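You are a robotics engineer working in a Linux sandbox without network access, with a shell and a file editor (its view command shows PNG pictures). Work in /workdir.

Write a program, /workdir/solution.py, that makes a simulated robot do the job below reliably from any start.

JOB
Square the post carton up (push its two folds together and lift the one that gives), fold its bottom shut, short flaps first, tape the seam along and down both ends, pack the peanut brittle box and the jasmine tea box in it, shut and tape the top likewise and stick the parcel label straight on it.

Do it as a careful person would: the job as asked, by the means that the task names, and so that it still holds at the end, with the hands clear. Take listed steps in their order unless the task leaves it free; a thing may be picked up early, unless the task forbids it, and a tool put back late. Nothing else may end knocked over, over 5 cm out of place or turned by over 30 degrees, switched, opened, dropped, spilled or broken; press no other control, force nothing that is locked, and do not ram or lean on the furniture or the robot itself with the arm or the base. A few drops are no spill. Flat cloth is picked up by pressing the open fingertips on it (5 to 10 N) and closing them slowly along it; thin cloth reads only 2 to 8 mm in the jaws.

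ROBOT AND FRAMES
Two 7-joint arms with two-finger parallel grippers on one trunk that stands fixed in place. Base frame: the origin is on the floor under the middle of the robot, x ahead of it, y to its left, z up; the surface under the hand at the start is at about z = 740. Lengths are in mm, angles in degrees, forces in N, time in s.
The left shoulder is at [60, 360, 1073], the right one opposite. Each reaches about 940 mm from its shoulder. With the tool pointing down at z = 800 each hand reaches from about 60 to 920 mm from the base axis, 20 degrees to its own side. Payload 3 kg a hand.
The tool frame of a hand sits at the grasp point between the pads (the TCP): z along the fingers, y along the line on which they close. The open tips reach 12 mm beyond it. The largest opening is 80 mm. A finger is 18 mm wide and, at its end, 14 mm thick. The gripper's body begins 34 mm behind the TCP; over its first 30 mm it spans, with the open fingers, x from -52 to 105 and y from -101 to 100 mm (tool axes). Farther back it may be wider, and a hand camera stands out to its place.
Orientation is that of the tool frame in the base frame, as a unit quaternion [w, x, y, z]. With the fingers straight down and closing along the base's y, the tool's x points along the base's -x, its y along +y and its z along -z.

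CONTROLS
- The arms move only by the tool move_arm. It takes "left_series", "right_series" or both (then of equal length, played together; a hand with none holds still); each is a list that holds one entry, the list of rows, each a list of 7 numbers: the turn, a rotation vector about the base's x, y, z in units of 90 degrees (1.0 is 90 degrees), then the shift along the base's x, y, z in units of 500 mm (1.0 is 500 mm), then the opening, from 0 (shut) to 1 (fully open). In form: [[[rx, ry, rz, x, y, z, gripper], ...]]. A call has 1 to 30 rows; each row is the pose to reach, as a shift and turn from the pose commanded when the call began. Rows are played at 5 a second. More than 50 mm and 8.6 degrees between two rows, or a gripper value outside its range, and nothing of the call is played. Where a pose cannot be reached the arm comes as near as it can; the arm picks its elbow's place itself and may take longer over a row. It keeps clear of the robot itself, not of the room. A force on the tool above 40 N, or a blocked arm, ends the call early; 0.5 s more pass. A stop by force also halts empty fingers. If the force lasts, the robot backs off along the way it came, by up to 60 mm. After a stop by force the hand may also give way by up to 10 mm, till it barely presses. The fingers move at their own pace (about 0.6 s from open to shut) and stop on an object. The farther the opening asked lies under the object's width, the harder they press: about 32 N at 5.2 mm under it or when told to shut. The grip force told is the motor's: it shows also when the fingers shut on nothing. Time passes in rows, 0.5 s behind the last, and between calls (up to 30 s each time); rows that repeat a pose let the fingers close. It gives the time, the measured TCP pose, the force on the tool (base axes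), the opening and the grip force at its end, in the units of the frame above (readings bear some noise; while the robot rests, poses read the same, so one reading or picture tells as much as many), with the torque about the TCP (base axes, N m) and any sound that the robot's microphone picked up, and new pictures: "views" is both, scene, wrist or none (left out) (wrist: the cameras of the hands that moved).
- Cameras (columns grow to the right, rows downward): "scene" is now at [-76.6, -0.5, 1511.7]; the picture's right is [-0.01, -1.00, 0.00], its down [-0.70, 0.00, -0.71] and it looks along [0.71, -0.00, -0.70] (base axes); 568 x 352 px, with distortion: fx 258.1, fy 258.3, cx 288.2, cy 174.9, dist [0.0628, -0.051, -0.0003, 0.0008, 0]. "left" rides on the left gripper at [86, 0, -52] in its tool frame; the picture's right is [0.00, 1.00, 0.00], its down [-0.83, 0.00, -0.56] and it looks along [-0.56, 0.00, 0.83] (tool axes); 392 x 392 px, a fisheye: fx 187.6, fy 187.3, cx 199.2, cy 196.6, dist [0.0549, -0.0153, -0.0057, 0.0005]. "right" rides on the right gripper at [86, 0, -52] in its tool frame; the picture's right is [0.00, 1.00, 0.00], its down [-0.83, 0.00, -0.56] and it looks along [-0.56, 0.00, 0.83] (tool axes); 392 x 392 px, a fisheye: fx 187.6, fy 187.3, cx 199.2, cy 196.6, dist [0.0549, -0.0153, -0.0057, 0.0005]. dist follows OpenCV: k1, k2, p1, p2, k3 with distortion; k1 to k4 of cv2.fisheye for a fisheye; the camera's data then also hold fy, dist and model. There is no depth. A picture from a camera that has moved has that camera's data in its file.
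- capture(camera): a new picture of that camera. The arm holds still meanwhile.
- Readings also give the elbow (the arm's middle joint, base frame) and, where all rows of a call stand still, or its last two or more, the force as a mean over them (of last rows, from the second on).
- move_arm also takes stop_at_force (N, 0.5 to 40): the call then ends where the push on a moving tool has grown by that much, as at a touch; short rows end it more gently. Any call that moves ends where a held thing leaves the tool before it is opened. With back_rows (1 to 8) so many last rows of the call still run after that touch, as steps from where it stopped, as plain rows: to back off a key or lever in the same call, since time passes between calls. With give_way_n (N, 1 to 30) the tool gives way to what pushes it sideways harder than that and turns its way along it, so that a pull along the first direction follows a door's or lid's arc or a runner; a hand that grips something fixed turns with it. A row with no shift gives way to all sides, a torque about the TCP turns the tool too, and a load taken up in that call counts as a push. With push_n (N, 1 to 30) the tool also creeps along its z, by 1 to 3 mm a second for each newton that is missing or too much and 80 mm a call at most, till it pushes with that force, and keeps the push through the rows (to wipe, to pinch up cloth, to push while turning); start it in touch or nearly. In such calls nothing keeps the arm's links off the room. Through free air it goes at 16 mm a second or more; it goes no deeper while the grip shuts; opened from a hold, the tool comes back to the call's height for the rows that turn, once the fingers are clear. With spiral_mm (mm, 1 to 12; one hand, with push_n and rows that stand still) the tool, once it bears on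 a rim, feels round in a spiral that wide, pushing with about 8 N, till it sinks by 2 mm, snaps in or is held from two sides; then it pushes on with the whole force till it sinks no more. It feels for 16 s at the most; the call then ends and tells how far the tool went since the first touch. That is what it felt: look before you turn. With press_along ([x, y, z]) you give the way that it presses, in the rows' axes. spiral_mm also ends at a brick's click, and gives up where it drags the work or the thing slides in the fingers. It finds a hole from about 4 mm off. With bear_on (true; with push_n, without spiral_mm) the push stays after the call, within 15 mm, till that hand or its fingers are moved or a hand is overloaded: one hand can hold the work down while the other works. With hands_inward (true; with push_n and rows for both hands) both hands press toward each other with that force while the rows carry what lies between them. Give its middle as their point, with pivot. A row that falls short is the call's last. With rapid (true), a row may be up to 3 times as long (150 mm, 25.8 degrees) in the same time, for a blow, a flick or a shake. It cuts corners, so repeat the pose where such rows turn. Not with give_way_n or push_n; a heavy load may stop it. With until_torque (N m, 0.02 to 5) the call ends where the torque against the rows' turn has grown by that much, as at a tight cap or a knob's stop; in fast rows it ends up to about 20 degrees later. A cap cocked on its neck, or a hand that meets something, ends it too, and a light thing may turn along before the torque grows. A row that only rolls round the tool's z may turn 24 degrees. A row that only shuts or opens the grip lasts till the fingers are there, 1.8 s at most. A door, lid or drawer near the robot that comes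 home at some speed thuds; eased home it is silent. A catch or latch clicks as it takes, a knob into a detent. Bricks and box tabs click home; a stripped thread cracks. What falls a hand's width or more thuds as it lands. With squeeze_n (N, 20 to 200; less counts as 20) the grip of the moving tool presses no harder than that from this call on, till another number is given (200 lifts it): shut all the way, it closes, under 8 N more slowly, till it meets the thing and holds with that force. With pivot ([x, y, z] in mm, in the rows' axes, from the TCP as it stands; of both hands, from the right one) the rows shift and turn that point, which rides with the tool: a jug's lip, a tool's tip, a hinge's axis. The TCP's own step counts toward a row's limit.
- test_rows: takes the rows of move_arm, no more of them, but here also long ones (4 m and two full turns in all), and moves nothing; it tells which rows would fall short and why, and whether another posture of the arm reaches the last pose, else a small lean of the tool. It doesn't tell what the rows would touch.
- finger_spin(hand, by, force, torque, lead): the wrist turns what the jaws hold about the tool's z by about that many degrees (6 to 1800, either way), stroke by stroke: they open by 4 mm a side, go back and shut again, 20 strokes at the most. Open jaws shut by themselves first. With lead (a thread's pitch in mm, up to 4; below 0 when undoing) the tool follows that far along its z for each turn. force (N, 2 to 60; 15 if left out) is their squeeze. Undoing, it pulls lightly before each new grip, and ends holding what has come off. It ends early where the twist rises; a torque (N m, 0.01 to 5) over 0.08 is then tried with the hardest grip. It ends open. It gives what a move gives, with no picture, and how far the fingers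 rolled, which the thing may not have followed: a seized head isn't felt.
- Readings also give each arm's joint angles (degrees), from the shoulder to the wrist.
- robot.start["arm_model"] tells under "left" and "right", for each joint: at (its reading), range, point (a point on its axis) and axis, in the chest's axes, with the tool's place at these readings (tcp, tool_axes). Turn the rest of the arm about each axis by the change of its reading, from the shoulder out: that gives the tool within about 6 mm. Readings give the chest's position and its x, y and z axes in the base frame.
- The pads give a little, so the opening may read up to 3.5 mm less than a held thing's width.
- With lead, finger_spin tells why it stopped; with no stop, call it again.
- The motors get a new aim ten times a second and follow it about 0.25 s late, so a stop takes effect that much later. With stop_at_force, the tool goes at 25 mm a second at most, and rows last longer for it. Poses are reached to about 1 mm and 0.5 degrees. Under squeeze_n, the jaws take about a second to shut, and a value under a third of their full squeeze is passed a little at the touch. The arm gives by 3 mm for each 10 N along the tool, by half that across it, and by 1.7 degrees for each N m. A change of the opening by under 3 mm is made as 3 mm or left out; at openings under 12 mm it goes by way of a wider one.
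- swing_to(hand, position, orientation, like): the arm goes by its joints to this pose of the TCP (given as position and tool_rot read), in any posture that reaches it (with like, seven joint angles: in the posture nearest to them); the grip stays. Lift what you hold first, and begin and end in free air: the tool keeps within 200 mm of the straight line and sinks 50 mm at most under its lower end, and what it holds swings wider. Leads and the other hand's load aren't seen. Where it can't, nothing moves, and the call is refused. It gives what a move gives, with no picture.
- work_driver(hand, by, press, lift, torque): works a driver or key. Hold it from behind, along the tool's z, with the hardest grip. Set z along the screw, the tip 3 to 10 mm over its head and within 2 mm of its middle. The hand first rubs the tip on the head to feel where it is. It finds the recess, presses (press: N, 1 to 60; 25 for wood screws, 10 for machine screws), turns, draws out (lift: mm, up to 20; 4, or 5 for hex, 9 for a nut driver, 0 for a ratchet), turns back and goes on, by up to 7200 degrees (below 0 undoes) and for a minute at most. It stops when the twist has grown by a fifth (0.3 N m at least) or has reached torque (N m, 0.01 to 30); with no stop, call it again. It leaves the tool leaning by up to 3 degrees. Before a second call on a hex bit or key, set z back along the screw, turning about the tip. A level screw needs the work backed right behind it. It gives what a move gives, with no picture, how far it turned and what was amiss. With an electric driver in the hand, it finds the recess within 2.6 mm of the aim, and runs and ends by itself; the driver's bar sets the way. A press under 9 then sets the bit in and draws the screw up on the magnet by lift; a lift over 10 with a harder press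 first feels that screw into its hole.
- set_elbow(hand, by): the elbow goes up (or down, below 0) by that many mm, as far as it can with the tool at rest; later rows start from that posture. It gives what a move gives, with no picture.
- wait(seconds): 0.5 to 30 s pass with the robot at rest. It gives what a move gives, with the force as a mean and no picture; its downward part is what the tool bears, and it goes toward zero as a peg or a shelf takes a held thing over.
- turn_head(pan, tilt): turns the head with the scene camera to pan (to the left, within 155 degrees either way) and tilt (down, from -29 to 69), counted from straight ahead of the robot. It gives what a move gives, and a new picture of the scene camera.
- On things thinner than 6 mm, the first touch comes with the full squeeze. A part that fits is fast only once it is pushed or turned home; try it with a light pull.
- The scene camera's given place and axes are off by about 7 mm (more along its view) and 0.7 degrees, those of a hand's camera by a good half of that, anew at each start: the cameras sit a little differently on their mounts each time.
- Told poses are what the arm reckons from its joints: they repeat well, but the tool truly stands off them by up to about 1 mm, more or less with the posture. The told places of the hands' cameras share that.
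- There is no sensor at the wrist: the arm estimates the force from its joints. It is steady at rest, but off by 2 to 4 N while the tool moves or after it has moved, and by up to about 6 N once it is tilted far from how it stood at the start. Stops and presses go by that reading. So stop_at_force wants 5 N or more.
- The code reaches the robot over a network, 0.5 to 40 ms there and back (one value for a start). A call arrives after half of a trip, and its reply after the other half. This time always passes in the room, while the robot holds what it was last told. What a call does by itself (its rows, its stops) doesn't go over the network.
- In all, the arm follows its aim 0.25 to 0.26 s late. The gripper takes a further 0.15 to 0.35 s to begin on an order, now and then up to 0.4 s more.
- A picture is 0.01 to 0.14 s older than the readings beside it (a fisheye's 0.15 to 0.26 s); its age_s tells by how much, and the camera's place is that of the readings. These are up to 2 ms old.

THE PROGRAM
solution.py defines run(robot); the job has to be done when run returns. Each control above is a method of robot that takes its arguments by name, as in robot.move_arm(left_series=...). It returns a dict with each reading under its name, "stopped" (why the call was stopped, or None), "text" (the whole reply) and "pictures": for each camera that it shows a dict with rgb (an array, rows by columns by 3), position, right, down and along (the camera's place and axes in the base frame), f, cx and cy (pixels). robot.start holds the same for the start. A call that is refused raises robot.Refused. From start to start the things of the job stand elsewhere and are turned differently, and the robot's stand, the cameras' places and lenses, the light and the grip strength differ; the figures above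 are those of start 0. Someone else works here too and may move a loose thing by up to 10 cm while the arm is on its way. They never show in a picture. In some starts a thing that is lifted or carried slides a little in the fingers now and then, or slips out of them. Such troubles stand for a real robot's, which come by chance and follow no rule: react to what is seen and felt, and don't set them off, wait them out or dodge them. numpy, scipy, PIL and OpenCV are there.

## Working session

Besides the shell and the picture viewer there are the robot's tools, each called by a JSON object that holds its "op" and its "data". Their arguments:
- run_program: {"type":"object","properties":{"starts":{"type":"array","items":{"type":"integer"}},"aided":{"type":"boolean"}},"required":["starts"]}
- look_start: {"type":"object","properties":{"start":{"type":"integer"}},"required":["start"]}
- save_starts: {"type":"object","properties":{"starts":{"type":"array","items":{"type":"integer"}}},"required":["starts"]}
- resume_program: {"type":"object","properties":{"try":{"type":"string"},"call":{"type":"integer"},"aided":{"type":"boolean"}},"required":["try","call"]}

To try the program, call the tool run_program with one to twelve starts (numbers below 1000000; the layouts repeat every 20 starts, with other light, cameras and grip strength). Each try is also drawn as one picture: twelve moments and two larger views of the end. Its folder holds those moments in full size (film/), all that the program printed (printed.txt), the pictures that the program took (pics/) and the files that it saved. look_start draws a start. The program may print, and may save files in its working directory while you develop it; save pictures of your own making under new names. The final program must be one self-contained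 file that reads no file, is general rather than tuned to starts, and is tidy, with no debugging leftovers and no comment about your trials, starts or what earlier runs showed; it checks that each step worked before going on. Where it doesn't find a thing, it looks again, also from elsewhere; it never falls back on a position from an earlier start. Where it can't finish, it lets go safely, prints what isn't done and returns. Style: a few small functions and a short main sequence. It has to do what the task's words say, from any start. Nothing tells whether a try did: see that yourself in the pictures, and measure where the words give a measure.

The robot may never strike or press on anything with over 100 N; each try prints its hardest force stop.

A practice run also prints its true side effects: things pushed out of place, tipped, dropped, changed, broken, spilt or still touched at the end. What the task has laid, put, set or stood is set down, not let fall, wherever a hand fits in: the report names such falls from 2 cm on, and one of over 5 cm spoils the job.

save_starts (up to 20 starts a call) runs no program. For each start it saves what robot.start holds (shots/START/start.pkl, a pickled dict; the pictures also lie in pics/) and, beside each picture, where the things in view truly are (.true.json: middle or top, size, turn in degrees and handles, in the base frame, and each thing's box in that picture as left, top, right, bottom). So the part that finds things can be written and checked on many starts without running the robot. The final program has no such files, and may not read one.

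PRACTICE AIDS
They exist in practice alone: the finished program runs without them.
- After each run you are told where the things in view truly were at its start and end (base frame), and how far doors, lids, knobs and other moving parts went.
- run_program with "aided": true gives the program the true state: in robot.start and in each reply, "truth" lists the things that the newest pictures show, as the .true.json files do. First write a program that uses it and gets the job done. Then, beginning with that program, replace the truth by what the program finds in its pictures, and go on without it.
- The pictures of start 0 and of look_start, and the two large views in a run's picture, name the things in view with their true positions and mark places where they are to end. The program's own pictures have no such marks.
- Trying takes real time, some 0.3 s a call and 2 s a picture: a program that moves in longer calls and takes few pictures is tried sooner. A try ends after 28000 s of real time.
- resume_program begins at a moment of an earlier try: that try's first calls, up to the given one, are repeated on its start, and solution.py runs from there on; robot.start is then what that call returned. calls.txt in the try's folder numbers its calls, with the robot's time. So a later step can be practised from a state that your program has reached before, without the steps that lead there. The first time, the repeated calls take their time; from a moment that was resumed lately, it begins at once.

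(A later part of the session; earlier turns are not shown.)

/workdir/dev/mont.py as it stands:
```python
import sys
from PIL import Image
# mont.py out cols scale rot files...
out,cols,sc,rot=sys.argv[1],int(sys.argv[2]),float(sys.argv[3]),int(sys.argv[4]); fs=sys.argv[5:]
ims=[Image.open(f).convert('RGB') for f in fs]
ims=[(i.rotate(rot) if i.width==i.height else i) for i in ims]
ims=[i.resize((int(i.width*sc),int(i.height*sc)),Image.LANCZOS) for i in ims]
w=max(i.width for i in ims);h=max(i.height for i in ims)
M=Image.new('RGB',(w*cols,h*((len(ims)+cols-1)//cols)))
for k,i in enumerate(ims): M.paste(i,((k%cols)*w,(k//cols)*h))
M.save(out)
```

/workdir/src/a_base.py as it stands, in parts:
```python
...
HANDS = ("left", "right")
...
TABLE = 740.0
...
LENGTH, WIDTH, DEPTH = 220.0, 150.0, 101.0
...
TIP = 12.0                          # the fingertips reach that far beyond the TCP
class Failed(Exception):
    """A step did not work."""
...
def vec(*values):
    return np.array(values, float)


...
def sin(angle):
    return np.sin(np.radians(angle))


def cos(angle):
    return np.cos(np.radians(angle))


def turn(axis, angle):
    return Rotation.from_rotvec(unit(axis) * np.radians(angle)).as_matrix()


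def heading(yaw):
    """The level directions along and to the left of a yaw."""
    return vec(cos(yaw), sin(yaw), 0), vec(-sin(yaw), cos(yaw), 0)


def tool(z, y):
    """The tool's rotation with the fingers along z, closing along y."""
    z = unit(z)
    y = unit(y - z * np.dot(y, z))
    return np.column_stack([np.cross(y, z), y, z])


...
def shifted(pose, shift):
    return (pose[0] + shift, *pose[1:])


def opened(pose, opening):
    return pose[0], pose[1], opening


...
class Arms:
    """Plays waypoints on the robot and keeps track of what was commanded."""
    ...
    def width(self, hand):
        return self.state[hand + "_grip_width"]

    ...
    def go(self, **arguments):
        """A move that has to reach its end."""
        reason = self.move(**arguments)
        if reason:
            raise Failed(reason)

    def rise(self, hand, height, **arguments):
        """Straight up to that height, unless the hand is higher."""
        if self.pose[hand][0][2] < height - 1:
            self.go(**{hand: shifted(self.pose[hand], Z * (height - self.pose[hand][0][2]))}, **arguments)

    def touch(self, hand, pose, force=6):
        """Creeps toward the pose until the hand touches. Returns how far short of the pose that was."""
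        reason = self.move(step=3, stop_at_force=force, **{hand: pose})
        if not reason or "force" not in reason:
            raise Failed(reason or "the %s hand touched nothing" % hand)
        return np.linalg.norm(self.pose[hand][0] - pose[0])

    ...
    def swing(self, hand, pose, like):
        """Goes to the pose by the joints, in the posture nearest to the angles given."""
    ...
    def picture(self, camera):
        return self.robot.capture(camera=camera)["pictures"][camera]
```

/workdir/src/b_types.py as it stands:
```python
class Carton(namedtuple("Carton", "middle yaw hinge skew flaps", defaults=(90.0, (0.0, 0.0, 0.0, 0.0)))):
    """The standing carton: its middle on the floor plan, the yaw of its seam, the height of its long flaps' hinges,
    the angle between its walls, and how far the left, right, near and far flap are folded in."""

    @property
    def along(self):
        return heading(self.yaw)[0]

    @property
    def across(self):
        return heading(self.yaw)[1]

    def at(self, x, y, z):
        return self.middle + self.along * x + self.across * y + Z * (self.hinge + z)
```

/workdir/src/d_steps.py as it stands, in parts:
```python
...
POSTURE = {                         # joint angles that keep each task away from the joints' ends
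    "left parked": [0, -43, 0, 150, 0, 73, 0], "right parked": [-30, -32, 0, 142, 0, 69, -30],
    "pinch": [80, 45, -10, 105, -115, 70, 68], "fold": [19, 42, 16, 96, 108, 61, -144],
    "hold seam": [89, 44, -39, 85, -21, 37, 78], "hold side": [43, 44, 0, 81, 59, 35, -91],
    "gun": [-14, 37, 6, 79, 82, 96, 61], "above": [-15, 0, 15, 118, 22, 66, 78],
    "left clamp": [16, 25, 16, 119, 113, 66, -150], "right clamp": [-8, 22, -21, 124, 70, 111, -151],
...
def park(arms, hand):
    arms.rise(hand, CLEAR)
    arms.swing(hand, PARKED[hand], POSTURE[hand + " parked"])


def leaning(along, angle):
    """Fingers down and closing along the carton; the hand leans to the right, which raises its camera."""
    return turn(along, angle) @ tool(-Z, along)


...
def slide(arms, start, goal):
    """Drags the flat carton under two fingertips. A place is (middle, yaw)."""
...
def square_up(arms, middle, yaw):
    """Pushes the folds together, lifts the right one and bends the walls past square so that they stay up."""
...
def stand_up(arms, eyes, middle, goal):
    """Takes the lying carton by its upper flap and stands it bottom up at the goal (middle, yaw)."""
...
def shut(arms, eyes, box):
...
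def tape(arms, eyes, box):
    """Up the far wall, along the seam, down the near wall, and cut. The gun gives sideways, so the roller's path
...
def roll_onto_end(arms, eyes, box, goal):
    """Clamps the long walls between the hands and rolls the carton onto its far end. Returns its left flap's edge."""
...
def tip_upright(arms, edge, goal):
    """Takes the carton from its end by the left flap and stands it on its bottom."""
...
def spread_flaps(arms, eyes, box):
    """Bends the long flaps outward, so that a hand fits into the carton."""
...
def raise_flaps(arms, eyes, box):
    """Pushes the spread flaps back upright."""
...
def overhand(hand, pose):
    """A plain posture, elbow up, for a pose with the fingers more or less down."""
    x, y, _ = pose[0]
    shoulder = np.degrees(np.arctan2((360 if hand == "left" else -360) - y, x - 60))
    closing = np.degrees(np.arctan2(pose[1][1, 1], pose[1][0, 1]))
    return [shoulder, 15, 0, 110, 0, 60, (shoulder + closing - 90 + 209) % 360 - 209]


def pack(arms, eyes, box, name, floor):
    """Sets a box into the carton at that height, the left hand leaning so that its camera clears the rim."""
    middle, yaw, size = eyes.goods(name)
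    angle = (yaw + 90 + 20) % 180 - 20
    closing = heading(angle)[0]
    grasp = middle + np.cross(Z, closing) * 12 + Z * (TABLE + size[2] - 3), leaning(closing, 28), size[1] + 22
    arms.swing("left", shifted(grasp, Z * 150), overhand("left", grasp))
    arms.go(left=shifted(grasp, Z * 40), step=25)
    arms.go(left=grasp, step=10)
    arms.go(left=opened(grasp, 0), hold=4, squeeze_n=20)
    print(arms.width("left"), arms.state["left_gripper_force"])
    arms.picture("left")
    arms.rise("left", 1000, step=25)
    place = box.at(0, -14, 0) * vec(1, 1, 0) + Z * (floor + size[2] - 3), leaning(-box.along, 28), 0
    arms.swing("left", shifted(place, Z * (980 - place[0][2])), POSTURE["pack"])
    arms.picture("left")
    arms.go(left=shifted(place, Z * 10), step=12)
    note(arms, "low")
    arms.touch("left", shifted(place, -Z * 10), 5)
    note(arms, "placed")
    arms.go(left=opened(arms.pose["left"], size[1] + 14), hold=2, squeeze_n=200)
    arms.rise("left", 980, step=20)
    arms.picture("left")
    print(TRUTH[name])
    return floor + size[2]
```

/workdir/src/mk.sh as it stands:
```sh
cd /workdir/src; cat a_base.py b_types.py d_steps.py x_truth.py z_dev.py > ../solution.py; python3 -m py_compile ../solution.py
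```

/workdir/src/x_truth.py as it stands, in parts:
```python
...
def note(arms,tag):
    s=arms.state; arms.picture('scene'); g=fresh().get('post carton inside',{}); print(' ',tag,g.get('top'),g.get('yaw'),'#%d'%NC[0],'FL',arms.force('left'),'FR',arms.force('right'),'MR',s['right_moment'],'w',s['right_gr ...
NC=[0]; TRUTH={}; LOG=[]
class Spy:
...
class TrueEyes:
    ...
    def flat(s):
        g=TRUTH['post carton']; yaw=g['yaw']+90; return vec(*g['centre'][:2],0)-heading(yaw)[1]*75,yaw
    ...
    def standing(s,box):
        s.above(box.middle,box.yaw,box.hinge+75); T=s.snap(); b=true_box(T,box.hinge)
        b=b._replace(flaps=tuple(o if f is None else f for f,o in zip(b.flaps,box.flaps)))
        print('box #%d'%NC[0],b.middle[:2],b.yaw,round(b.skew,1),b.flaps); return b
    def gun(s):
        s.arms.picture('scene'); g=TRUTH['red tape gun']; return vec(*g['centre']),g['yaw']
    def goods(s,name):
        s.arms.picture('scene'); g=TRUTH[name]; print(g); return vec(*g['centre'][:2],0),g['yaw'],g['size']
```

View /workdir/pics/m.png

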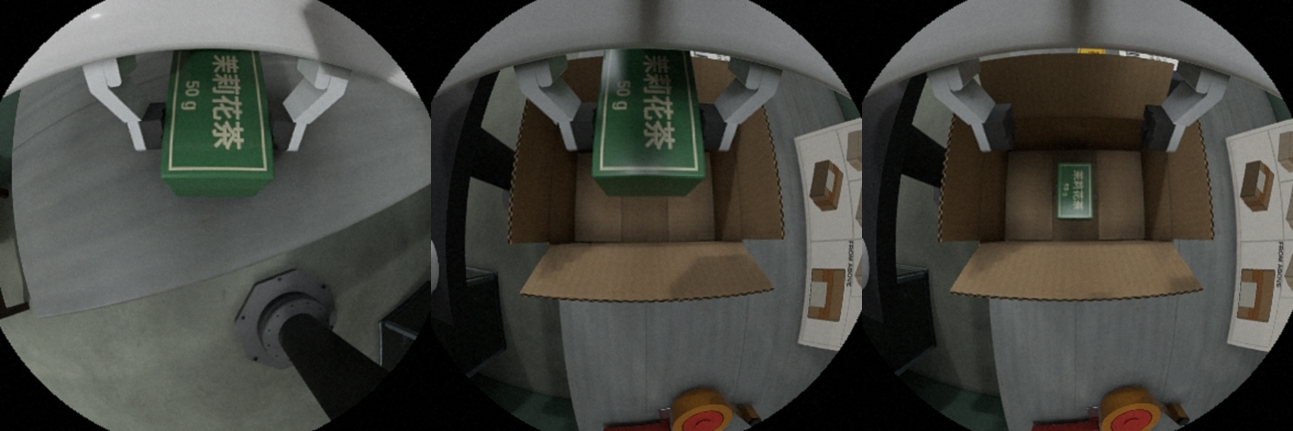

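```bash
cd /workdir/src; cat >> b_types.py <<'E'
class Thing(namedtuple("Thing", "middle yaw size")):
    """An upright block on the table."""

    def outline(self):
        steps = np.linspace(-0.5, 0.5, 9)
        ring = [(a, b, 0) for t in steps for s in (-0.5, 0.5) for a, b in ((t, s), (s, t))]
        return self.middle + (np.array(ring) * self.size) @ turn(Z, self.yaw).T + Z * TABLE

    def gap(self, points):
        """How near the points come to it, from the side or from above; below zero they are in it."""
        local = (points - self.middle) @ turn(Z, self.yaw)
        outside = np.abs(local[:, :2]) - vec(*self.size[:2]) / 2
        aside = np.linalg.norm(np.maximum(outside, 0), axis=1) + np.minimum(outside.max(axis=1), 0)
        return np.maximum(aside, local[:, 2] - TABLE - self.size[2]).min()


E
python3 - <<'E'
s=open('d_steps.py').read()
i=s.index('def pack(arms')
s=s[:i]+'''HAND = np.array([(x, y, -34) for x in (-20, 20) for y in range(-100, 101, 10)]           # its lowest points, tool frame
                + [(x, side * y, z) for x in (-9, 9) for side in (-1, 1) for y, z in ((36, 12), (50, 12), (58, -5), (70, -20))]
                + [(x, y, -40) for x in (-52, 95) for y in (-16, 0, 16)] + [(44 * cos(a), 44 * sin(a), -105) for a in range(0, 360, 30)])


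def grasp_for(goods):
    """The left hand leans, so that its camera will clear the carton's rim."""
    closing = heading((goods.yaw + 125) % 180 - 35)[0]
    return goods.middle + np.cross(Z, closing) * 14 + Z * (TABLE + goods.size[2] - 3), leaning(closing, 28), goods.size[1] + 22


def room_for_hand(goods, others):
    position, rotation, _ = grasp_for(goods)
    return min(other.gap(position + HAND @ rotation.T) for other in others)


def way_out(goods, others, front):
    """The shortest free shift that gives the hand room round a box."""
    for distance in range(20, 200, 10):
        shifts = [heading(angle)[0] * distance for angle in range(0, 360, 15)]
        shifts = [shift for shift in shifts if (goods.outline() + shift)[:, 0].min() > front + 10 and all(
            other.gap(goods.outline() + shift * t) > min(10, other.gap(goods.outline()))
            for other in others for t in np.linspace(0.1, 1, 10))]
        rooms = [room_for_hand(goods._replace(middle=goods.middle + shift), others) for shift in shifts]
        if shifts and max(rooms) > 16:
            return shifts[np.argmax(rooms)]
    raise Failed("there is no room for the hand round a box")


def drag(arms, goods, shift):
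    """Moves a box over the table under the left fingertips."""
    closing = heading((goods.yaw + 35) % 180 - 35)[0]
    top = goods.middle + Z * (TABLE + goods.size[2] + TIP), tool(-Z, closing), goods.size[0] - 55
    arms.swing("left", shifted(top, Z * 150), overhand("left", top))
    arms.go(left=shifted(top, Z * 8), step=25)
    arms.touch("left", shifted(top, -Z * 8), 5)
    pressed = shifted(arms.pose["left"], -Z * 1.5)
    arms.go(left=[pressed, shifted(pressed, shift)], step=8, hold=1)
    note(arms, "dragged")
    arms.rise("left", 950)


def pack(arms, eyes, box, name, floor, others):
    """Sets a box into the carton at that height."""
    goods = eyes.goods(name)
    if room_for_hand(goods, others) < 7:
        shift = way_out(goods, others, 480)
        print(shift)
        drag(arms, goods, shift)
        goods = eyes.goods(name)
    grasp = grasp_for(goods)
    arms.swing("left", shifted(grasp, Z * 170), overhand("left", grasp))
    arms.go(left=shifted(grasp, Z * 40), step=25)
    arms.go(left=grasp, step=10)
    arms.go(left=opened(grasp, 0), hold=4, squeeze_n=20)
    print(arms.width("left"), arms.state["left_gripper_force"])
    arms.picture("left")
    arms.rise("left", 1000, step=25)
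    place = box.at(0, -14, 0) * vec(1, 1, 0) + Z * (floor + goods.size[2] - 3), leaning(-box.along, 28), 0
    arms.swing("left", shifted(place, Z * (980 - place[0][2])), POSTURE["pack"])
    arms.picture("left")
    arms.go(left=shifted(place, Z * 10), step=12)
    arms.touch("left", shifted(place, -Z * 10), 5)
    arms.go(left=opened(arms.pose["left"], goods.size[1] + 14), hold=2, squeeze_n=200)
    arms.rise("left", 980, step=20)
    arms.picture("left")
    print(TRUTH[name])
    return floor + goods.size[2]
'''
open('d_steps.py','w').write(s)
s=open('x_truth.py').read()
s=s.replace("s.arms.picture('scene'); g=TRUTH[name]; print(g); return vec(*g['centre'][:2],0),g['yaw'],g['size']","s.arms.picture('scene'); s.arms.picture('left'); g=TRUTH[name]; print(g['centre'],g['yaw']); return Thing(vec(*g['centre'][:2],0),g['yaw'],g['size'])")
open('x_truth.py','w').write(s)
E
cat > z_dev.py <<'E'
def run(robot):
    arms=Arms(Spy(robot)); eyes=TrueEyes(arms)
    m,yaw=eyes.flat(); spot=vec(615,-305,0); work=vec(610,-245,0),4.
    for h in HANDS: park(arms,h)
    arms.picture('scene')
    slide(arms,(m,yaw),(spot,0.)); square_up(arms,spot,0.); stand_up(arms,eyes,spot,work)
    box=shut(arms,eyes,Carton(*work,917.)); tape(arms,eyes,box)
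    work=vec(585,-215,0),0.
    edge=roll_onto_end(arms,eyes,box,work)
    box=tip_upright(arms,edge,work); park(arms,'left')
    box=spread_flaps(arms,eyes,box); print('PACK',NC[0])
    floor=TABLE+3.5
    others=[Thing(vec(731,30,0),0,(142,120,76)),Thing(box.middle,box.yaw,(227,232,175))]
    floor=pack(arms,eyes,box,'peanut brittle box',floor,others+[eyes.goods('jasmine tea box')])
    floor=pack(arms,eyes,box,'jasmine tea box',floor,others)
    park(arms,'left'); raise_flaps(arms,eyes,box); print('SHUT',NC[0])
    box=shut(arms,eyes,box); print('TAPE',NC[0]); tape(arms,eyes,box)
    park(arms,'left'); eyes.standing(box); park(arms,'right'); note(arms,'end')
    arms.swing('right',(vec(850,-300,930),tool(X*cos(10)-Z*sin(10)+Z*.5,-Y),80),[0,30,0,100,0,150,-170]) if 0 else 0
    arms.swing('left',(vec(560,30,900),tool(X*cos(30)-Z*sin(30),-Y),80),POSTURE['pinch side']); arms.picture('left')
    arms.go(left=(vec(610,30,850),tool(X*cos(10)-Z*sin(10),-Y),80)); arms.picture('left')
    arms.go(left=(vec(570,30,850),tool(X*cos(30)-Z*sin(30),Z),80)); arms.picture('left')
E
sh mk.sh
```

```text
(no output)
```

{"op": "run_program", "data": {"starts": [39], "aided": true}}

```text
start 39: the program crashed; ended at 439 s after 218 calls; force stops 1, the hardest at 48 N; side effects: pc label is still touched; picture: runs/057_start39/film.png
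truly, at the start (base frame, mm): post carton middle [642.0, -225.0, 742.0], turned -90.0 degrees; peanut brittle box middle [614.0, 32.0, 758.0], turned -96.0 degrees; post carton inside top [597.0, -225.0, 818.0], turned -90.0 degrees; jasmine tea box middle [525.0, 179.0, 760.0], turned 162.0 degrees; parcel label middle [717.0, 30.0, 815.0], turned -90.0 degrees; label feeder middle [743.0, 30.0, 777.0], turned -90.0 degrees; post carton back bottom flap middle [553.0, -375.0, 751.0], turned to 0.0 degrees (shut 90.0, open 0.0); post carton back wall middle [642.0, -375.0, 751.0], turned to 178.0 degrees (shut 90.0, open 0.0); post carton back top flap middle [731.0, -375.0, 751.0], turned to 0.0 degrees (shut 90.0, open 0.0); post carton front bottom flap middle [553.0, -225.0, 742.0], turned to 0.0 degrees (shut 90.0, open 0.0); post carton left bottom flap middle [557.0, -190.0, 748.0], turned to 0.0 degrees (shut 90.0, open 0.0); post carton left wall middle [642.0, -190.0, 748.0], turned to 2.0 degrees (shut 90.0, open 0.0); post carton front top flap middle [731.0, -225.0, 742.0], turned to 0.0 degrees (shut 90.0, open 0.0); post carton left top flap middle [727.0, -190.0, 748.0], turned to 0.0 degrees (shut 90.0, open 0.0); red tape gun middle [651.0, -636.0, 769.0], turned 10.0 degrees
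truly, at the end (base frame, mm): post carton middle [586.0, -291.0, 792.0], turned -180.0 degrees; peanut brittle box middle [607.0, 32.0, 758.0], turned -96.0 degrees; jasmine tea box middle [525.0, 179.0, 760.0], turned 162.0 degrees; parcel label middle [717.0, 30.0, 815.0], turned -90.0 degrees; label feeder middle [743.0, 30.0, 777.0], turned -90.0 degrees; post carton back top flap middle [585.0, -118.0, 876.0], turned to -29.7 degrees (shut 90.0, open 0.0); post carton back wall middle [585.0, -137.0, 792.0], turned to 90.2 degrees (shut 90.0, open 0.0); post carton back bottom flap middle [585.0, -176.0, 742.0], turned to 90.1 degrees (shut 90.0, open 0.0); post carton left bottom flap middle [659.0, -214.0, 746.0], turned to 89.8 degrees (shut 90.0, open 0.0); post carton left wall middle [697.0, -214.0, 792.0], turned to 89.8 degrees (shut 90.0, open 0.0); post carton right bottom flap middle [512.0, -215.0, 746.0], turned to 89.8 degrees (shut 90.0, open 0.0); post carton left top flap middle [697.0, -214.0, 877.0], turned to 0.0 degrees (shut 90.0, open 0.0); post carton right wall middle [474.0, -215.0, 792.0], turned to 89.8 degrees (shut 90.0, open 0.0); post carton right top flap middle [474.0, -215.0, 877.0], turned to 0.1 degrees (shut 90.0, open 0.0); post carton front top flap middle [586.0, -310.0, 876.0], turned to -30.4 degrees (shut 90.0, open 0.0)
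truly, parts that move: post carton back bottom flap turns from 90 (shut) to 0 (open) degrees: 0 at the start, -2.1 to 90.3 on the way, 90.1 at the end; post carton back wall turns from 90 (shut) to 0 (open) degrees: 178 at the start, 46.9 to 178 on the way, 90.2 at the end; post carton back top flap turns from 90 (shut) to 0 (open) degrees: 0 at the start, -60.9 to 3.1 on the way, -29.7 at the end; post carton front bottom flap turns from 90 (shut) to 0 (open) degrees: 0 at the start, -1.5 to 90.3 on the way, 90.1 at the end; post carton left bottom flap turns from 90 (shut) to 0 (open) degrees: 0 at the start, 0 to 120.8 on the way, 89.8 at the end; post carton left wall turns from 90 (shut) to 0 (open) degrees: 2 at the start, 2 to 133.1 on the way, 89.8 at the end; post carton front top flap turns from 90 (shut) to 0 (open) degrees: 0 at the start, -61.9 to 2.7 on the way, -30.4 at the end; post carton left top flap turns from 90 (shut) to 0 (open) degrees: 0 at the start, 0 to 0 on the way, 0 at the end
.1)
box #83 [ 593.7 -247.3] 2.0 87.4 (-0.0, -1.5, 65.0, 65.7)
box #95 [ 586.1 -243.3] 1.0 87.4 (43.5, -1.4, 83.8, 88.6)
box #105 [ 584.4 -243.3] 1.0 89.4 (37.9, 44.7, 87.0, 86.4)
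box #112 [ 583.8 -243.3] 1.0 89.9 (90.3, 90.3, 90.0, 90.0)
  near wall [584.0, -243.0, 911.0] 1.0 #133 FL [ 0.5 -0.4 23.1] FR [-4.3  2.9 -1.8] MR [-0.32, 1.25, -0.03] w 22.5
  cut [584.0, -243.0, 911.0] 1.0 #135 FL [ 0.5 -0.8 23.1] FR [-8.3  4.   0.4] MR [-0.34, 0.88, -0.56] w 22.5
box #149 [ 583.8 -242.3] 1.0 89.9 (90.3, 90.2, 90.0, 90.0)
  clamp [585.0, -243.0, 911.0] 1.0 #156 FL [-0.1 14.2  7.1] FR [  0.8 -12.9   3.6] MR [-0.16, 0.02, -0.14] w 60.1
  rolled [662.0, -216.0, 870.0] -75.0 #158 FL [ 0.8 11.7  4. ] FR [  2.3 -10.4  -0.2] MR [-0.02, -0.03, -0.1] w 60.1
  down [661.0, -215.0, 854.0] 89.0 #161 FL [ 2.5 -2.7  2.9] FR [-0.1  3.7  1.4] MR [-0.02, 0.23, -0.16] w 59.8
  pinched [661.0, -216.0, 854.0] 85.0 #171 FL [2.9 2.6 1.4] FR [-0.1 -0.3  0.7] MR [0.21, -0.14, -0.06] w 59.8
  hanging [586.0, -213.0, 773.0] -180.0 #173 FL [-0.6  0.   0.9] FR [ 1.8 -0.2  0.2] MR [0.19, 0.08, -0.05] w 59.8
  down [586.0, -216.0, 748.0] -180.0 #176 FL [-0.5  0.2  1.6] FR [ 0.4 -0.2  2.4] MR [0.11, -0.1, 0.01] w 59.8
box #184 [ 586.7 -215.3] 0.0 89.8 (-0.0, 1.2, 0.1, 0.0)
  inside [586.0, -216.0, 748.0] -180.0 #189 FL [-0.3 -0.7  1.8] FR [-1.   0.7  1. ] MR [-0.11, -0.12, -0.2] w 79.8
  spread [586.0, -214.0, 748.0] -180.0 #191 FL [ 0.7 -4.1  7.5] FR [0.5 3.3 5.4] MR [-0.02, 0.01, -0.05] w 79.8
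box #199 [ 585.7 -214.3] 0.0 89.8 (-29.7, -30.4, 0.1, 0.0)
PACK 201
[525.0, 179.0, 760.0] 162.0
[614.0, 32.0, 758.0] -96.0
[-80.   0.   0.]
  dragged [586.0, -214.0, 748.0] -180.0 #211 FL [-0.4  0.2  1.4] FR [ 0.2 -0.4  0.4] MR [0.04, -0.12, 0.05] w 79.8
[607.0, 32.0, 758.0] -96.0
Traceback (most recent call last):
  File "solution.py", line 760, in run
    floor=pack(arms,eyes,box,'peanut brittle box',floor,others+[eyes.goods('jasmine tea box')])
  File "solution.py", line 681, in pack
    arms.go(left=grasp, step=10)
    ~~~~~~~^^^^^^^^^^^^^^^^^^^^^
  File "solution.py", line 140, in go
    raise Failed(reason)
<run_path>.Failed: stopped in row 4 (left hand): the force on the tool passed its limit at 48 N (the readings are from after the stop); the commanded pose is now the measured one
```

```bash
cd /workdir/src; cat > z_dev.py <<'E'
def run(robot):
    arms=Arms(Spy(robot)); eyes=TrueEyes(arms); name='peanut brittle box'
    for force,w in ((5,55),(8,55),(12,55),(8,0)):
        goods=eyes.goods(name)
        closing = heading((goods.yaw + 35) % 180 - 35)[0]
        top = goods.middle + Z * (TABLE + goods.size[2] + TIP), tool(-Z, closing), w
        if force==5: arms.swing("left", shifted(top, Z * 150), overhand("left", top))
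        arms.go(left=shifted(top, Z * 8), step=25,hold=3)
        print(arms.touch("left", shifted(top, -Z * 8), 5),arms.force('left'))
        arms.go(left=arms.pose['left'],hold=5,push_n=force); print(arms.pose['left'][0],arms.force('left'))
        arms.go(left=shifted(arms.pose['left'],-X*20),step=4,hold=2,push_n=force); print(arms.pose['left'][0],arms.force('left'))
        arms.rise('left',850)
    eyes.goods(name)
E
sh mk.sh
```

```text
(no output)
```

{"op": "resume_program", "data": {"try": "057_start39", "call": 4, "aided": true}}

```text
start 39: the program ran to its end; ended at 42 s after 32 calls; force stops 0; side effects: none; picture: runs/058_start39/film.png
truly, at the start (base frame, mm): post carton middle [642.0, -225.0, 742.0], turned -90.0 degrees; peanut brittle box middle [614.0, 32.0, 758.0], turned -96.0 degrees; post carton inside top [597.0, -225.0, 818.0], turned -90.0 degrees; jasmine tea box middle [525.0, 179.0, 760.0], turned 162.0 degrees; parcel label middle [717.0, 30.0, 815.0], turned -90.0 degrees; label feeder middle [743.0, 30.0, 777.0], turned -90.0 degrees; post carton back bottom flap middle [553.0, -375.0, 751.0], turned to 0.0 degrees (shut 90.0, open 0.0); post carton back wall middle [642.0, -375.0, 751.0], turned to 178.0 degrees (shut 90.0, open 0.0); post carton back top flap middle [731.0, -375.0, 751.0], turned to 0.0 degrees (shut 90.0, open 0.0); post carton front bottom flap middle [553.0, -225.0, 742.0], turned to 0.0 degrees (shut 90.0, open 0.0); post carton left bottom flap middle [557.0, -190.0, 748.0], turned to 0.0 degrees (shut 90.0, open 0.0); post carton left wall middle [642.0, -190.0, 748.0], turned to 2.0 degrees (shut 90.0, open 0.0); post carton front top flap middle [731.0, -225.0, 742.0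], turned to 0.0 degrees (shut 90.0, open 0.0); post carton left top flap middle [727.0, -190.0, 748.0], turned to 0.0 degrees (shut 90.0, open 0.0); red tape gun middle [651.0, -636.0, 769.0], turned 10.0 degrees
truly, at the end (base frame, mm): post carton middle [642.0, -225.0, 742.0], turned -90.0 degrees; peanut brittle box middle [567.0, 33.0, 758.0], turned -99.0 degrees; post carton inside top [597.0, -225.0, 818.0], turned -90.0 degrees; jasmine tea box middle [525.0, 179.0, 760.0], turned 162.0 degrees; parcel label middle [717.0, 30.0, 815.0], turned -90.0 degrees; label feeder middle [743.0, 30.0, 777.0], turned -90.0 degrees; post carton left bottom flap middle [557.0, -190.0, 748.0], turned to 0.0 degrees (shut 90.0, open 0.0); post carton left wall middle [642.0, -190.0, 748.0], turned to 2.0 degrees (shut 90.0, open 0.0); post carton front bottom flap middle [553.0, -225.0, 742.0], turned to 0.0 degrees (shut 90.0, open 0.0); post carton left top flap middle [727.0, -190.0, 748.0], turned to 0.0 degrees (shut 90.0, open 0.0); post carton front top flap middle [731.0, -225.0, 742.0], turned to 0.0 degrees (shut 90.0, open 0.0); post carton back bottom flap middle [553.0, -375.0, 751.0], turned to 0.0 degrees (shut 90.0, open 0.0); post carton back wall middle [642.0, -375.0, 751.0], turned to 178.0 degrees (shut 90.0, open 0.0)
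truly, parts that move: post carton back bottom flap turns from 90 (shut) to 0 (open) degrees: 0 at the start, 0 to 0 on the way, 0 at the end; post carton back wall turns from 90 (shut) to 0 (open) degrees: 178 at the start, 178 to 178 on the way, 178 at the end; post carton back top flap turns from 90 (shut) to 0 (open) degrees: 0 at the start, 0 to 0 on the way, 0 at the end; post carton front bottom flap turns from 90 (shut) to 0 (open) degrees: 0 at the start, 0 to 0 on the way, 0 at the end; post carton left bottom flap turns from 90 (shut) to 0 (open) degrees: 0 at the start, 0 to 0 on the way, 0 at the end; post carton left wall turns from 90 (shut) to 0 (open) degrees: 2 at the start, 2 to 2 on the way, 2 at the end; post carton front top flap turns from 90 (shut) to 0 (open) degrees: 0 at the start, 0 to 0 on the way, 0 at the end; post carton left top flap turns from 90 (shut) to 0 (open) degrees: 0 at the start, 0 to 0 on the way, 0 at the end
[614.0, 32.0, 758.0] -96.0
7.668115805072348 [0.5 0.4 3. ]
[613.6  31.8 787.2] [-1.6  0.6  6.1]
[593.2  33.  787.2] [0.9 0.2 4.7]
[610.0, 33.0, 758.0] -96.0
7.720751258783091 [-0.3  0.5  3.1]
[610.3  32.4 787. ] [-2.5  2.   7.4]
[590.8  32.2 786.8] [0.9 0.8 7.4]
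[604.0, 33.0, 758.0] -97.0
8.10617048920144 [-0.9  0.8  2.5]
[603.6  32.8 786.5] [-4.   2.  11.4]
[585.7  32.7 786.4] [ 3.4 -0.8 11.2]
[586.0, 33.0, 758.0] -97.0
8.394045508573358 [-0.4  0.3  2.6]
[583.7  33.5 787.1] [-2.5  1.1  7.3]
[565.7  33.8 787. ] [ 2.9 -1.4  7. ]
[567.0, 33.0, 758.0] -99.0
```

```bash
cd /workdir/src; python3 - <<'E'
s=open('d_steps.py').read()
s=s.replace("tool(-Z, closing), goods.size[0] - 55","tool(-Z, closing), 0")
s=s.replace('''    pressed = shifted(arms.pose["left"], -Z * 1.5)
    arms.go(left=[pressed, shifted(pressed, shift)], step=8, hold=1)
    note(arms, "dragged")
''','''    arms.go(left=arms.pose["left"], hold=4, push_n=13)
    arms.go(left=shifted(arms.pose["left"], shift), step=7, hold=2, push_n=13)
''')
open('d_steps.py','w').write(s)
E
cat > z_dev.py <<'E'
def run(robot):
    arms=Arms(Spy(robot)); eyes=TrueEyes(arms)
    m,yaw=eyes.flat(); spot=vec(615,-305,0); work=vec(610,-245,0),4.
    for h in HANDS: park(arms,h)
    arms.picture('scene')
    slide(arms,(m,yaw),(spot,0.)); square_up(arms,spot,0.); stand_up(arms,eyes,spot,work)
    box=shut(arms,eyes,Carton(*work,917.)); tape(arms,eyes,box)
    work=vec(585,-215,0),0.
    edge=roll_onto_end(arms,eyes,box,work)
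    box=tip_upright(arms,edge,work); park(arms,'left')
    box=spread_flaps(arms,eyes,box); print('PACK',NC[0])
    floor=TABLE+3.5
    others=[Thing(vec(731,30,0),0,(142,120,76)),Thing(box.middle,box.yaw,(227,232,175))]
    floor=pack(arms,eyes,box,'peanut brittle box',floor,others+[eyes.goods('jasmine tea box')])
    floor=pack(arms,eyes,box,'jasmine tea box',floor,others)
    park(arms,'left'); raise_flaps(arms,eyes,box); print('SHUT',NC[0])
    box=shut(arms,eyes,box); print('TAPE',NC[0]); tape(arms,eyes,box)
    park(arms,'left'); eyes.standing(box); park(arms,'right'); note(arms,'end')
    arms.swing('left',(vec(560,30,900),tool(X*cos(30)-Z*sin(30),-Y),80),POSTURE['pinch side']); arms.picture('left')
    arms.go(left=(vec(610,30,850),tool(X*cos(10)-Z*sin(10),-Y),80)); arms.picture('left')
    arms.go(left=(vec(570,30,850),tool(X*cos(30)-Z*sin(30),Z),80)); arms.picture('left')
E
sh mk.sh
```

```text
(no output)
```

{"op": "run_program", "data": {"starts": [39], "aided": true}}

```text
start 39: the program crashed; ended at 522 s after 265 calls; force stops 0; side effects: none; picture: runs/059_start39/film.png
truly, at the start (base frame, mm): post carton middle [642.0, -225.0, 742.0], turned -90.0 degrees; peanut brittle box middle [614.0, 32.0, 758.0], turned -96.0 degrees; post carton inside top [597.0, -225.0, 818.0], turned -90.0 degrees; jasmine tea box middle [525.0, 179.0, 760.0], turned 162.0 degrees; parcel label middle [717.0, 30.0, 815.0], turned -90.0 degrees; label feeder middle [743.0, 30.0, 777.0], turned -90.0 degrees; post carton back bottom flap middle [553.0, -375.0, 751.0], turned to 0.0 degrees (shut 90.0, open 0.0); post carton back wall middle [642.0, -375.0, 751.0], turned to 178.0 degrees (shut 90.0, open 0.0); post carton back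 top flap middle [731.0, -375.0, 751.0], turned to 0.0 degrees (shut 90.0, open 0.0); post carton front bottom flap middle [553.0, -225.0, 742.0], turned to 0.0 degrees (shut 90.0, open 0.0); post carton left bottom flap middle [557.0, -190.0, 748.0], turned to 0.0 degrees (shut 90.0, open 0.0); post carton left wall middle [642.0, -190.0, 748.0], turned to 2.0 degrees (shut 90.0, open 0.0); post carton front top flap middle [731.0, -225.0, 742.0], turned to 0.0 degrees (shut 90.0, open 0.0); post carton left top flap middle [727.0, -190.0, 748.0], turned to 0.0 degrees (shut 90.0, open 0.0); red tape gun middle [651.0, -636.0, 769.0], turned 10.0 degrees
truly, at the end (base frame, mm): post carton middle [586.0, -291.0, 792.0], turned -180.0 degrees; peanut brittle box middle [587.0, -216.0, 761.0], turned 90.0 degrees; jasmine tea box middle [586.0, -216.0, 799.0], turned -90.0 degrees; parcel label middle [717.0, 30.0, 815.0], turned -90.0 degrees; post carton front top flap middle [586.0, -298.0, 881.0], turned to -9.9 degrees (shut 90.0, open 0.0); post carton left top flap middle [697.0, -214.0, 877.0], turned to 0.0 degrees (shut 90.0, open 0.0); post carton right top flap middle [473.0, -215.0, 877.0], turned to 0.0 degrees (shut 90.0, open 0.0); post carton back top flap middle [585.0, -131.0, 881.0], turned to -9.8 degrees (shut 90.0, open 0.0); post carton left wall middle [697.0, -214.0, 792.0], turned to 89.8 degrees (shut 90.0, open 0.0); post carton right wall middle [473.0, -215.0, 792.0], turned to 89.8 degrees (shut 90.0, open 0.0); post carton back wall middle [585.0, -138.0, 792.0], turned to 90.2 degrees (shut 90.0, open 0.0); post carton front bottom flap middle [586.0, -253.0, 742.0], turned to 90.1 degrees (shut 90.0, open 0.0); post carton left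 bottom flap middle [659.0, -214.0, 745.0], turned to 89.8 degrees (shut 90.0, open 0.0); post carton right bottom flap middle [512.0, -215.0, 745.0], turned to 89.8 degrees (shut 90.0, open 0.0); post carton back bottom flap middle [585.0, -176.0, 742.0], turned to 90.0 degrees (shut 90.0, open 0.0)
truly, parts that move: post carton back bottom flap turns from 90 (shut) to 0 (open) degrees: 0 at the start, -2.1 to 90.3 on the way, 90 at the end; post carton back wall turns from 90 (shut) to 0 (open) degrees: 178 at the start, 47.4 to 178 on the way, 90.2 at the end; post carton back top flap turns from 90 (shut) to 0 (open) degrees: 0 at the start, -61.9 to 2.7 on the way, -9.8 at the end; post carton front bottom flap turns from 90 (shut) to 0 (open) degrees: 0 at the start, -1.5 to 90.3 on the way, 90.1 at the end; post carton left bottom flap turns from 90 (shut) to 0 (open) degrees: 0 at the start, 0 to 123 on the way, 89.8 at the end; post carton left wall turns from 90 (shut) to 0 (open) degrees: 2 at the start, 2 to 132.6 on the way, 89.8 at the end; post carton front top flap turns from 90 (shut) to 0 (open) degrees: 0 at the start, -62 to 3.3 on the way, -9.9 at the end; post carton left top flap turns from 90 (shut) to 0 (open) degrees: 0 at the start, 0 to 0 on the way, 0 at the end
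.3] 1.0 89.8 (90.3, 90.2, 90.0, 90.0)
  clamp [590.0, -246.0, 911.0] 1.0 #156 FL [-1.1 14.1  6. ] FR [ -0.2 -11.8   2.2] MR [-0.01, 0.06, -0.08] w 60.1
  rolled [662.0, -216.0, 870.0] -155.0 #158 FL [ 1.2 11.3  4.1] FR [ 0.6 -9.8  0.3] MR [-0.24, -0.15, -0.21] w 60.1
  down [661.0, -215.0, 854.0] 90.0 #161 FL [ 2.5 -1.9  2.9] FR [0.7 4.6 2. ] MR [-0.12, 0.12, -0.06] w 59.8
  pinched [661.0, -215.0, 854.0] 89.0 #171 FL [2.5 1.8 1.4] FR [2.2 0.3 0.7] MR [0.08, 0.13, 0.11] w 59.8
  hanging [585.0, -212.0, 773.0] -180.0 #173 FL [-1.2 -0.4  0.2] FR [-0.5 -0.6  0.2] MR [0.09, -0.11, 0.07] w 59.8
  down [585.0, -216.0, 748.0] 180.0 #176 FL [-0.7 -0.1  1.3] FR [-0.6 -0.8  0.2] MR [0.07, -0.04, 0.01] w 59.8
box #184 [ 584.7 -215.3] 0.0 89.8 (0.1, 1.0, 0.0, 0.0)
  inside [585.0, -215.0, 748.0] 180.0 #189 FL [ 0.2 -0.4  2.1] FR [0.4 1.5 1.4] MR [-0.13, -0.02, -0.04] w 79.8
  spread [585.0, -215.0, 748.0] -180.0 #191 FL [-0.4 -3.1  6.2] FR [0.5 3.  5.8] MR [-0.11, -0.03, 0.06] w 79.8
box #199 [ 585.7 -215.3] 0.0 89.8 (-30.2, -30.3, 0.0, 0.0)
PACK 201
[525.0, 179.0, 760.0] 162.0
[614.0, 32.0, 758.0] -96.0
[-80.   0.   0.]
[549.0, 30.0, 758.0] -97.0
48.5 17.0
{'name': 'peanut brittle box', 'centre': [587.0, -216.0, 761.0], 'size': [110.0, 52.0, 36.0], 'yaw': 90.0, 'tilt': 0, 'foot_top_z': [743.0, 779.0], 'call': 228}
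[525.0, 179.0, 760.0] 162.0
46.6 18.2
{'name': 'jasmine tea box', 'centre': [586.0, -216.0, 799.0], 'size': [80.0, 50.0, 40.0], 'yaw': -90.0, 'tilt': 0, 'foot_top_z': [779.0, 819.0], 'call': 244}
box #250 [ 585.7 -214.3] 0.0 89.8 (-30.2, -30.2, 0.0, 0.0)
  raised None None #256 FL [1.4 1.8 1.4] FR [ 0.3 -1.   2. ] MR [-0.12, -0.05, -0.08] w 79.8
SHUT 261
Traceback (most recent call last):
  File "solution.py", line 762, in run
    box=shut(arms,eyes,box); print('TAPE',NC[0]); tape(arms,eyes,box)
  File "solution.py", line 431, in shut
    box = eyes.standing(box)
  File "solution.py", line 739, in standing
    s.above(box.middle,box.yaw,box.hinge+75); T=s.snap(); b=true_box(T,box.hinge)
                                                            ~~~~~~~~^^^^^^^^^^^^^
  File "solution.py", line 716, in true_box
    g=T['post carton inside']; ax,lt=heading(g['yaw']); c=vec(*g['top'])*F
      ~^^^^^^^^^^^^^^^^^^^^^^
KeyError: 'post carton inside'
```

```bash
cd /workdir/src; python3 - <<'E'
s=open('x_truth.py').read()
s=s.replace("    g=T['post carton inside']; ax,lt","""    if 'post carton inside' not in T:
        e='bottom' if hinge>900 else 'top'; a,b=P('left %s flap'%e),P('right %s flap'%e); d=a-b
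        T=dict(T); T['post carton inside']=dict(top=(a+b)/2,yaw=np.degrees(np.arctan2(d[1],d[0]))); T.pop('post carton',None)
    g=T['post carton inside']; ax,lt""")
s=s.replace("s.arms.picture('scene'); g=TRUTH['red tape gun']","s.arms.picture('scene'); g=TRUTH.get('red tape gun',dict(centre=[652,-635.5,769],yaw=10))")
open('x_truth.py','w').write(s)
E
cat > z_dev.py <<'E'
def run(robot):
    arms=Arms(Spy(robot)); eyes=TrueEyes(arms)
    box=Carton(vec(585.7,-214.8,0),0.,TABLE+1.75+DEPTH)
    box=shut(arms,eyes,box); print('TAPE',NC[0]); tape(arms,eyes,box)
    park(arms,'left'); eyes.standing(box); park(arms,'right'); note(arms,'end')
    arms.swing('left',(vec(560,30,900),tool(X*cos(30)-Z*sin(30),-Y),80),POSTURE['pinch side']); arms.picture('left')
    arms.go(left=(vec(610,30,850),tool(X*cos(10)-Z*sin(10),-Y),80)); arms.picture('left')
    arms.go(left=(vec(570,30,850),tool(X*cos(30)-Z*sin(30),Z),80)); arms.picture('left')
    arms.swing('right',(vec(830,-300,1000),tool(X*cos(0)-Z*sin(0),-Y),80),[0,30,0,100,0,150,-170]); arms.picture('right')
E
sh mk.sh
```

```text
(no output)
```

{"op": "resume_program", "data": {"try": "059_start39", "call": 261, "aided": true}}

```text
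start 39: the program crashed; ended at 750 s after 117 calls; force stops 0; side effects: none; picture: runs/060_start39/film.png
truly, at the start (base frame, mm): post carton middle [642.0, -225.0, 742.0], turned -90.0 degrees; peanut brittle box middle [614.0, 32.0, 758.0], turned -96.0 degrees; post carton inside top [597.0, -225.0, 818.0], turned -90.0 degrees; jasmine tea box middle [525.0, 179.0, 760.0], turned 162.0 degrees; parcel label middle [717.0, 30.0, 815.0], turned -90.0 degrees; label feeder middle [743.0, 30.0, 777.0], turned -90.0 degrees; post carton back bottom flap middle [553.0, -375.0, 751.0], turned to 0.0 degrees (shut 90.0, open 0.0); post carton back wall middle [642.0, -375.0, 751.0], turned to 178.0 degrees (shut 90.0, open 0.0); post carton back top flap middle [731.0, -375.0, 751.0], turned to 0.0 degrees (shut 90.0, open 0.0); post carton front bottom flap middle [553.0, -225.0, 742.0], turned to 0.0 degrees (shut 90.0, open 0.0); post carton left bottom flap middle [557.0, -190.0, 748.0], turned to 0.0 degrees (shut 90.0, open 0.0); post carton left wall middle [642.0, -190.0, 748.0], turned to 2.0 degrees (shut 90.0, open 0.0); post carton front top flap middle [731.0, -225.0, 742.0], turned to 0.0 degrees (shut 90.0, open 0.0); post carton left top flap middle [727.0, -190.0, 748.0], turned to 0.0 degrees (shut 90.0, open 0.0); red tape gun middle [651.0, -636.0, 769.0], turned 10.0 degrees
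truly, at the end (base frame, mm): post carton middle [585.0, -287.0, 792.0], turned 180.0 degrees; parcel label middle [717.0, 30.0, 815.0], turned -90.0 degrees; post carton back wall middle [585.0, -133.0, 792.0], turned to 90.2 degrees (shut 90.0, open 0.0); label feeder middle [743.0, 30.0, 777.0], turned -90.0 degrees; post carton back top flap middle [585.0, -171.0, 843.0], turned to 90.3 degrees (shut 90.0, open 0.0); post carton back bottom flap middle [585.0, -171.0, 742.0], turned to 90.0 degrees (shut 90.0, open 0.0); post carton right top flap middle [511.0, -210.0, 839.0], turned to 90.0 degrees (shut 90.0, open 0.0); post carton right wall middle [473.0, -210.0, 792.0], turned to 89.8 degrees (shut 90.0, open 0.0); post carton front top flap middle [585.0, -249.0, 843.0], turned to 90.2 degrees (shut 90.0, open 0.0)
truly, parts that move: post carton back bottom flap turns from 90 (shut) to 0 (open) degrees: 0 at the start, -2.1 to 90.3 on the way, 90 at the end; post carton back wall turns from 90 (shut) to 0 (open) degrees: 178 at the start, 47.4 to 178 on the way, 90.2 at the end; post carton back top flap turns from 90 (shut) to 0 (open) degrees: 0 at the start, -61 to 90.3 on the way, 90.3 at the end; post carton front bottom flap turns from 90 (shut) to 0 (open) degrees: 0 at the start, -1.5 to 90.3 on the way, 90 at the end; post carton left bottom flap turns from 90 (shut) to 0 (open) degrees: 0 at the start, 0 to 123 on the way, 89.7 at the end; post carton left wall turns from 90 (shut) to 0 (open) degrees: 2 at the start, 2 to 132.6 on the way, 89.8 at the end; post carton front top flap turns from 90 (shut) to 0 (open) degrees: 0 at the start, -62.6 to 90.3 on the way, 90.2 at the end; post carton left top flap turns from 90 (shut) to 0 (open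) degrees: 0 at the start, -0.3 to 122.5 on the way, 90 at the end
box #5 [ 585.7 -214.3] 0.0 89.8 (-8.9, -9.5, 0.0, 0.0)
box #13 [ 584.7 -214.3] 0.0 89.8 (-8.9, -9.5, 47.6, 0.0)
box #21 [ 585.7 -214.3] 0.0 89.8 (-9.0, -9.5, 47.6, 47.8)
box #29 [ 585.7 -214.3] 0.0 89.8 (-9.0, -9.5, 66.8, 47.7)
box #39 [ 585.7 -214.3] 0.0 89.8 (-9.0, -9.5, 66.8, 66.0)
box #51 [ 585.1 -212.3] -1.0 89.8 (43.9, -9.5, 86.5, 86.2)
box #61 [ 585.1 -212.3] -1.0 89.8 (43.5, 45.0, 86.5, 86.6)
box #68 [ 585.1 -212.3] -1.0 89.8 (90.3, 90.3, 90.0, 90.0)
TAPE 68
  near wall [585.0, -213.0, 748.0] 179.0 #90 FL [ 0.8 -0.7 24.1] FR [-5.1  3.7 -3.5] MR [-0.06, 0.87, -0.17] w 22.7
  cut [585.0, -213.0, 748.0] 179.0 #92 FL [ 0.  -1.5 23.7] FR [-8.   2.6  0.5] MR [-0.09, 0.68, -0.2] w 22.7
box #107 [ 584.7 -210.3] 0.0 89.8 (90.3, 90.2, 90.0, 90.0)
  end [585.0, -210.0, 748.0] 180.0 #110 FL [-1.8 -0.8  1.2] FR [ 0.7 -1.2  1.8] MR [0.15, 0.0, 0.04] w 79.8
Traceback (most recent call last):
  File "solution.py", line 757, in run
    arms.swing('right',(vec(830,-300,1000),tool(X*cos(0)-Z*sin(0),-Y),80),[0,30,0,100,0,150,-170]); arms.picture('right')
    ~~~~~~~~~~^^^^^^^^^^^^^^^^^^^^^^^^^^^^^^^^^^^^^^^^^^^^^^^^^^^^^^^^^^^^^^^^^^^^^^^^^^^^^^^^^^^^
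  File "solution.py", line 165, in swing
    self.state = self.robot.swing_to(hand=hand, position=[*map(float, pose[0])], orientation=[w, x, y, z], like=like)
                 ~~~~~~~~~~~~~~~~~~~^^^^^^^^^^^^^^^^^^^^^^^^^^^^^^^^^^^^^^^^^^^^^^^^^^^^^^^^^^^^^^^^^^^^^^^^^^^^^^^^^
  File "solution.py", line 706, in f
    NC[0]+=1; r=getattr(s.r,n)(**k)
                ~~~~~~~~~~~~~~^^^^^
Refused: it found no way there; nothing moved
```

```bash
cd /workdir; python3 dev/mont.py pics/m.png 3 1.3 180 $(ls runs/060_start39/pics/*left.png | tail -3) $(ls runs/060_start39/pics/*right.png | tail -1) $(ls runs/060_start39/pics/*scene.png | tail -1)
```

```text
(no output)
```

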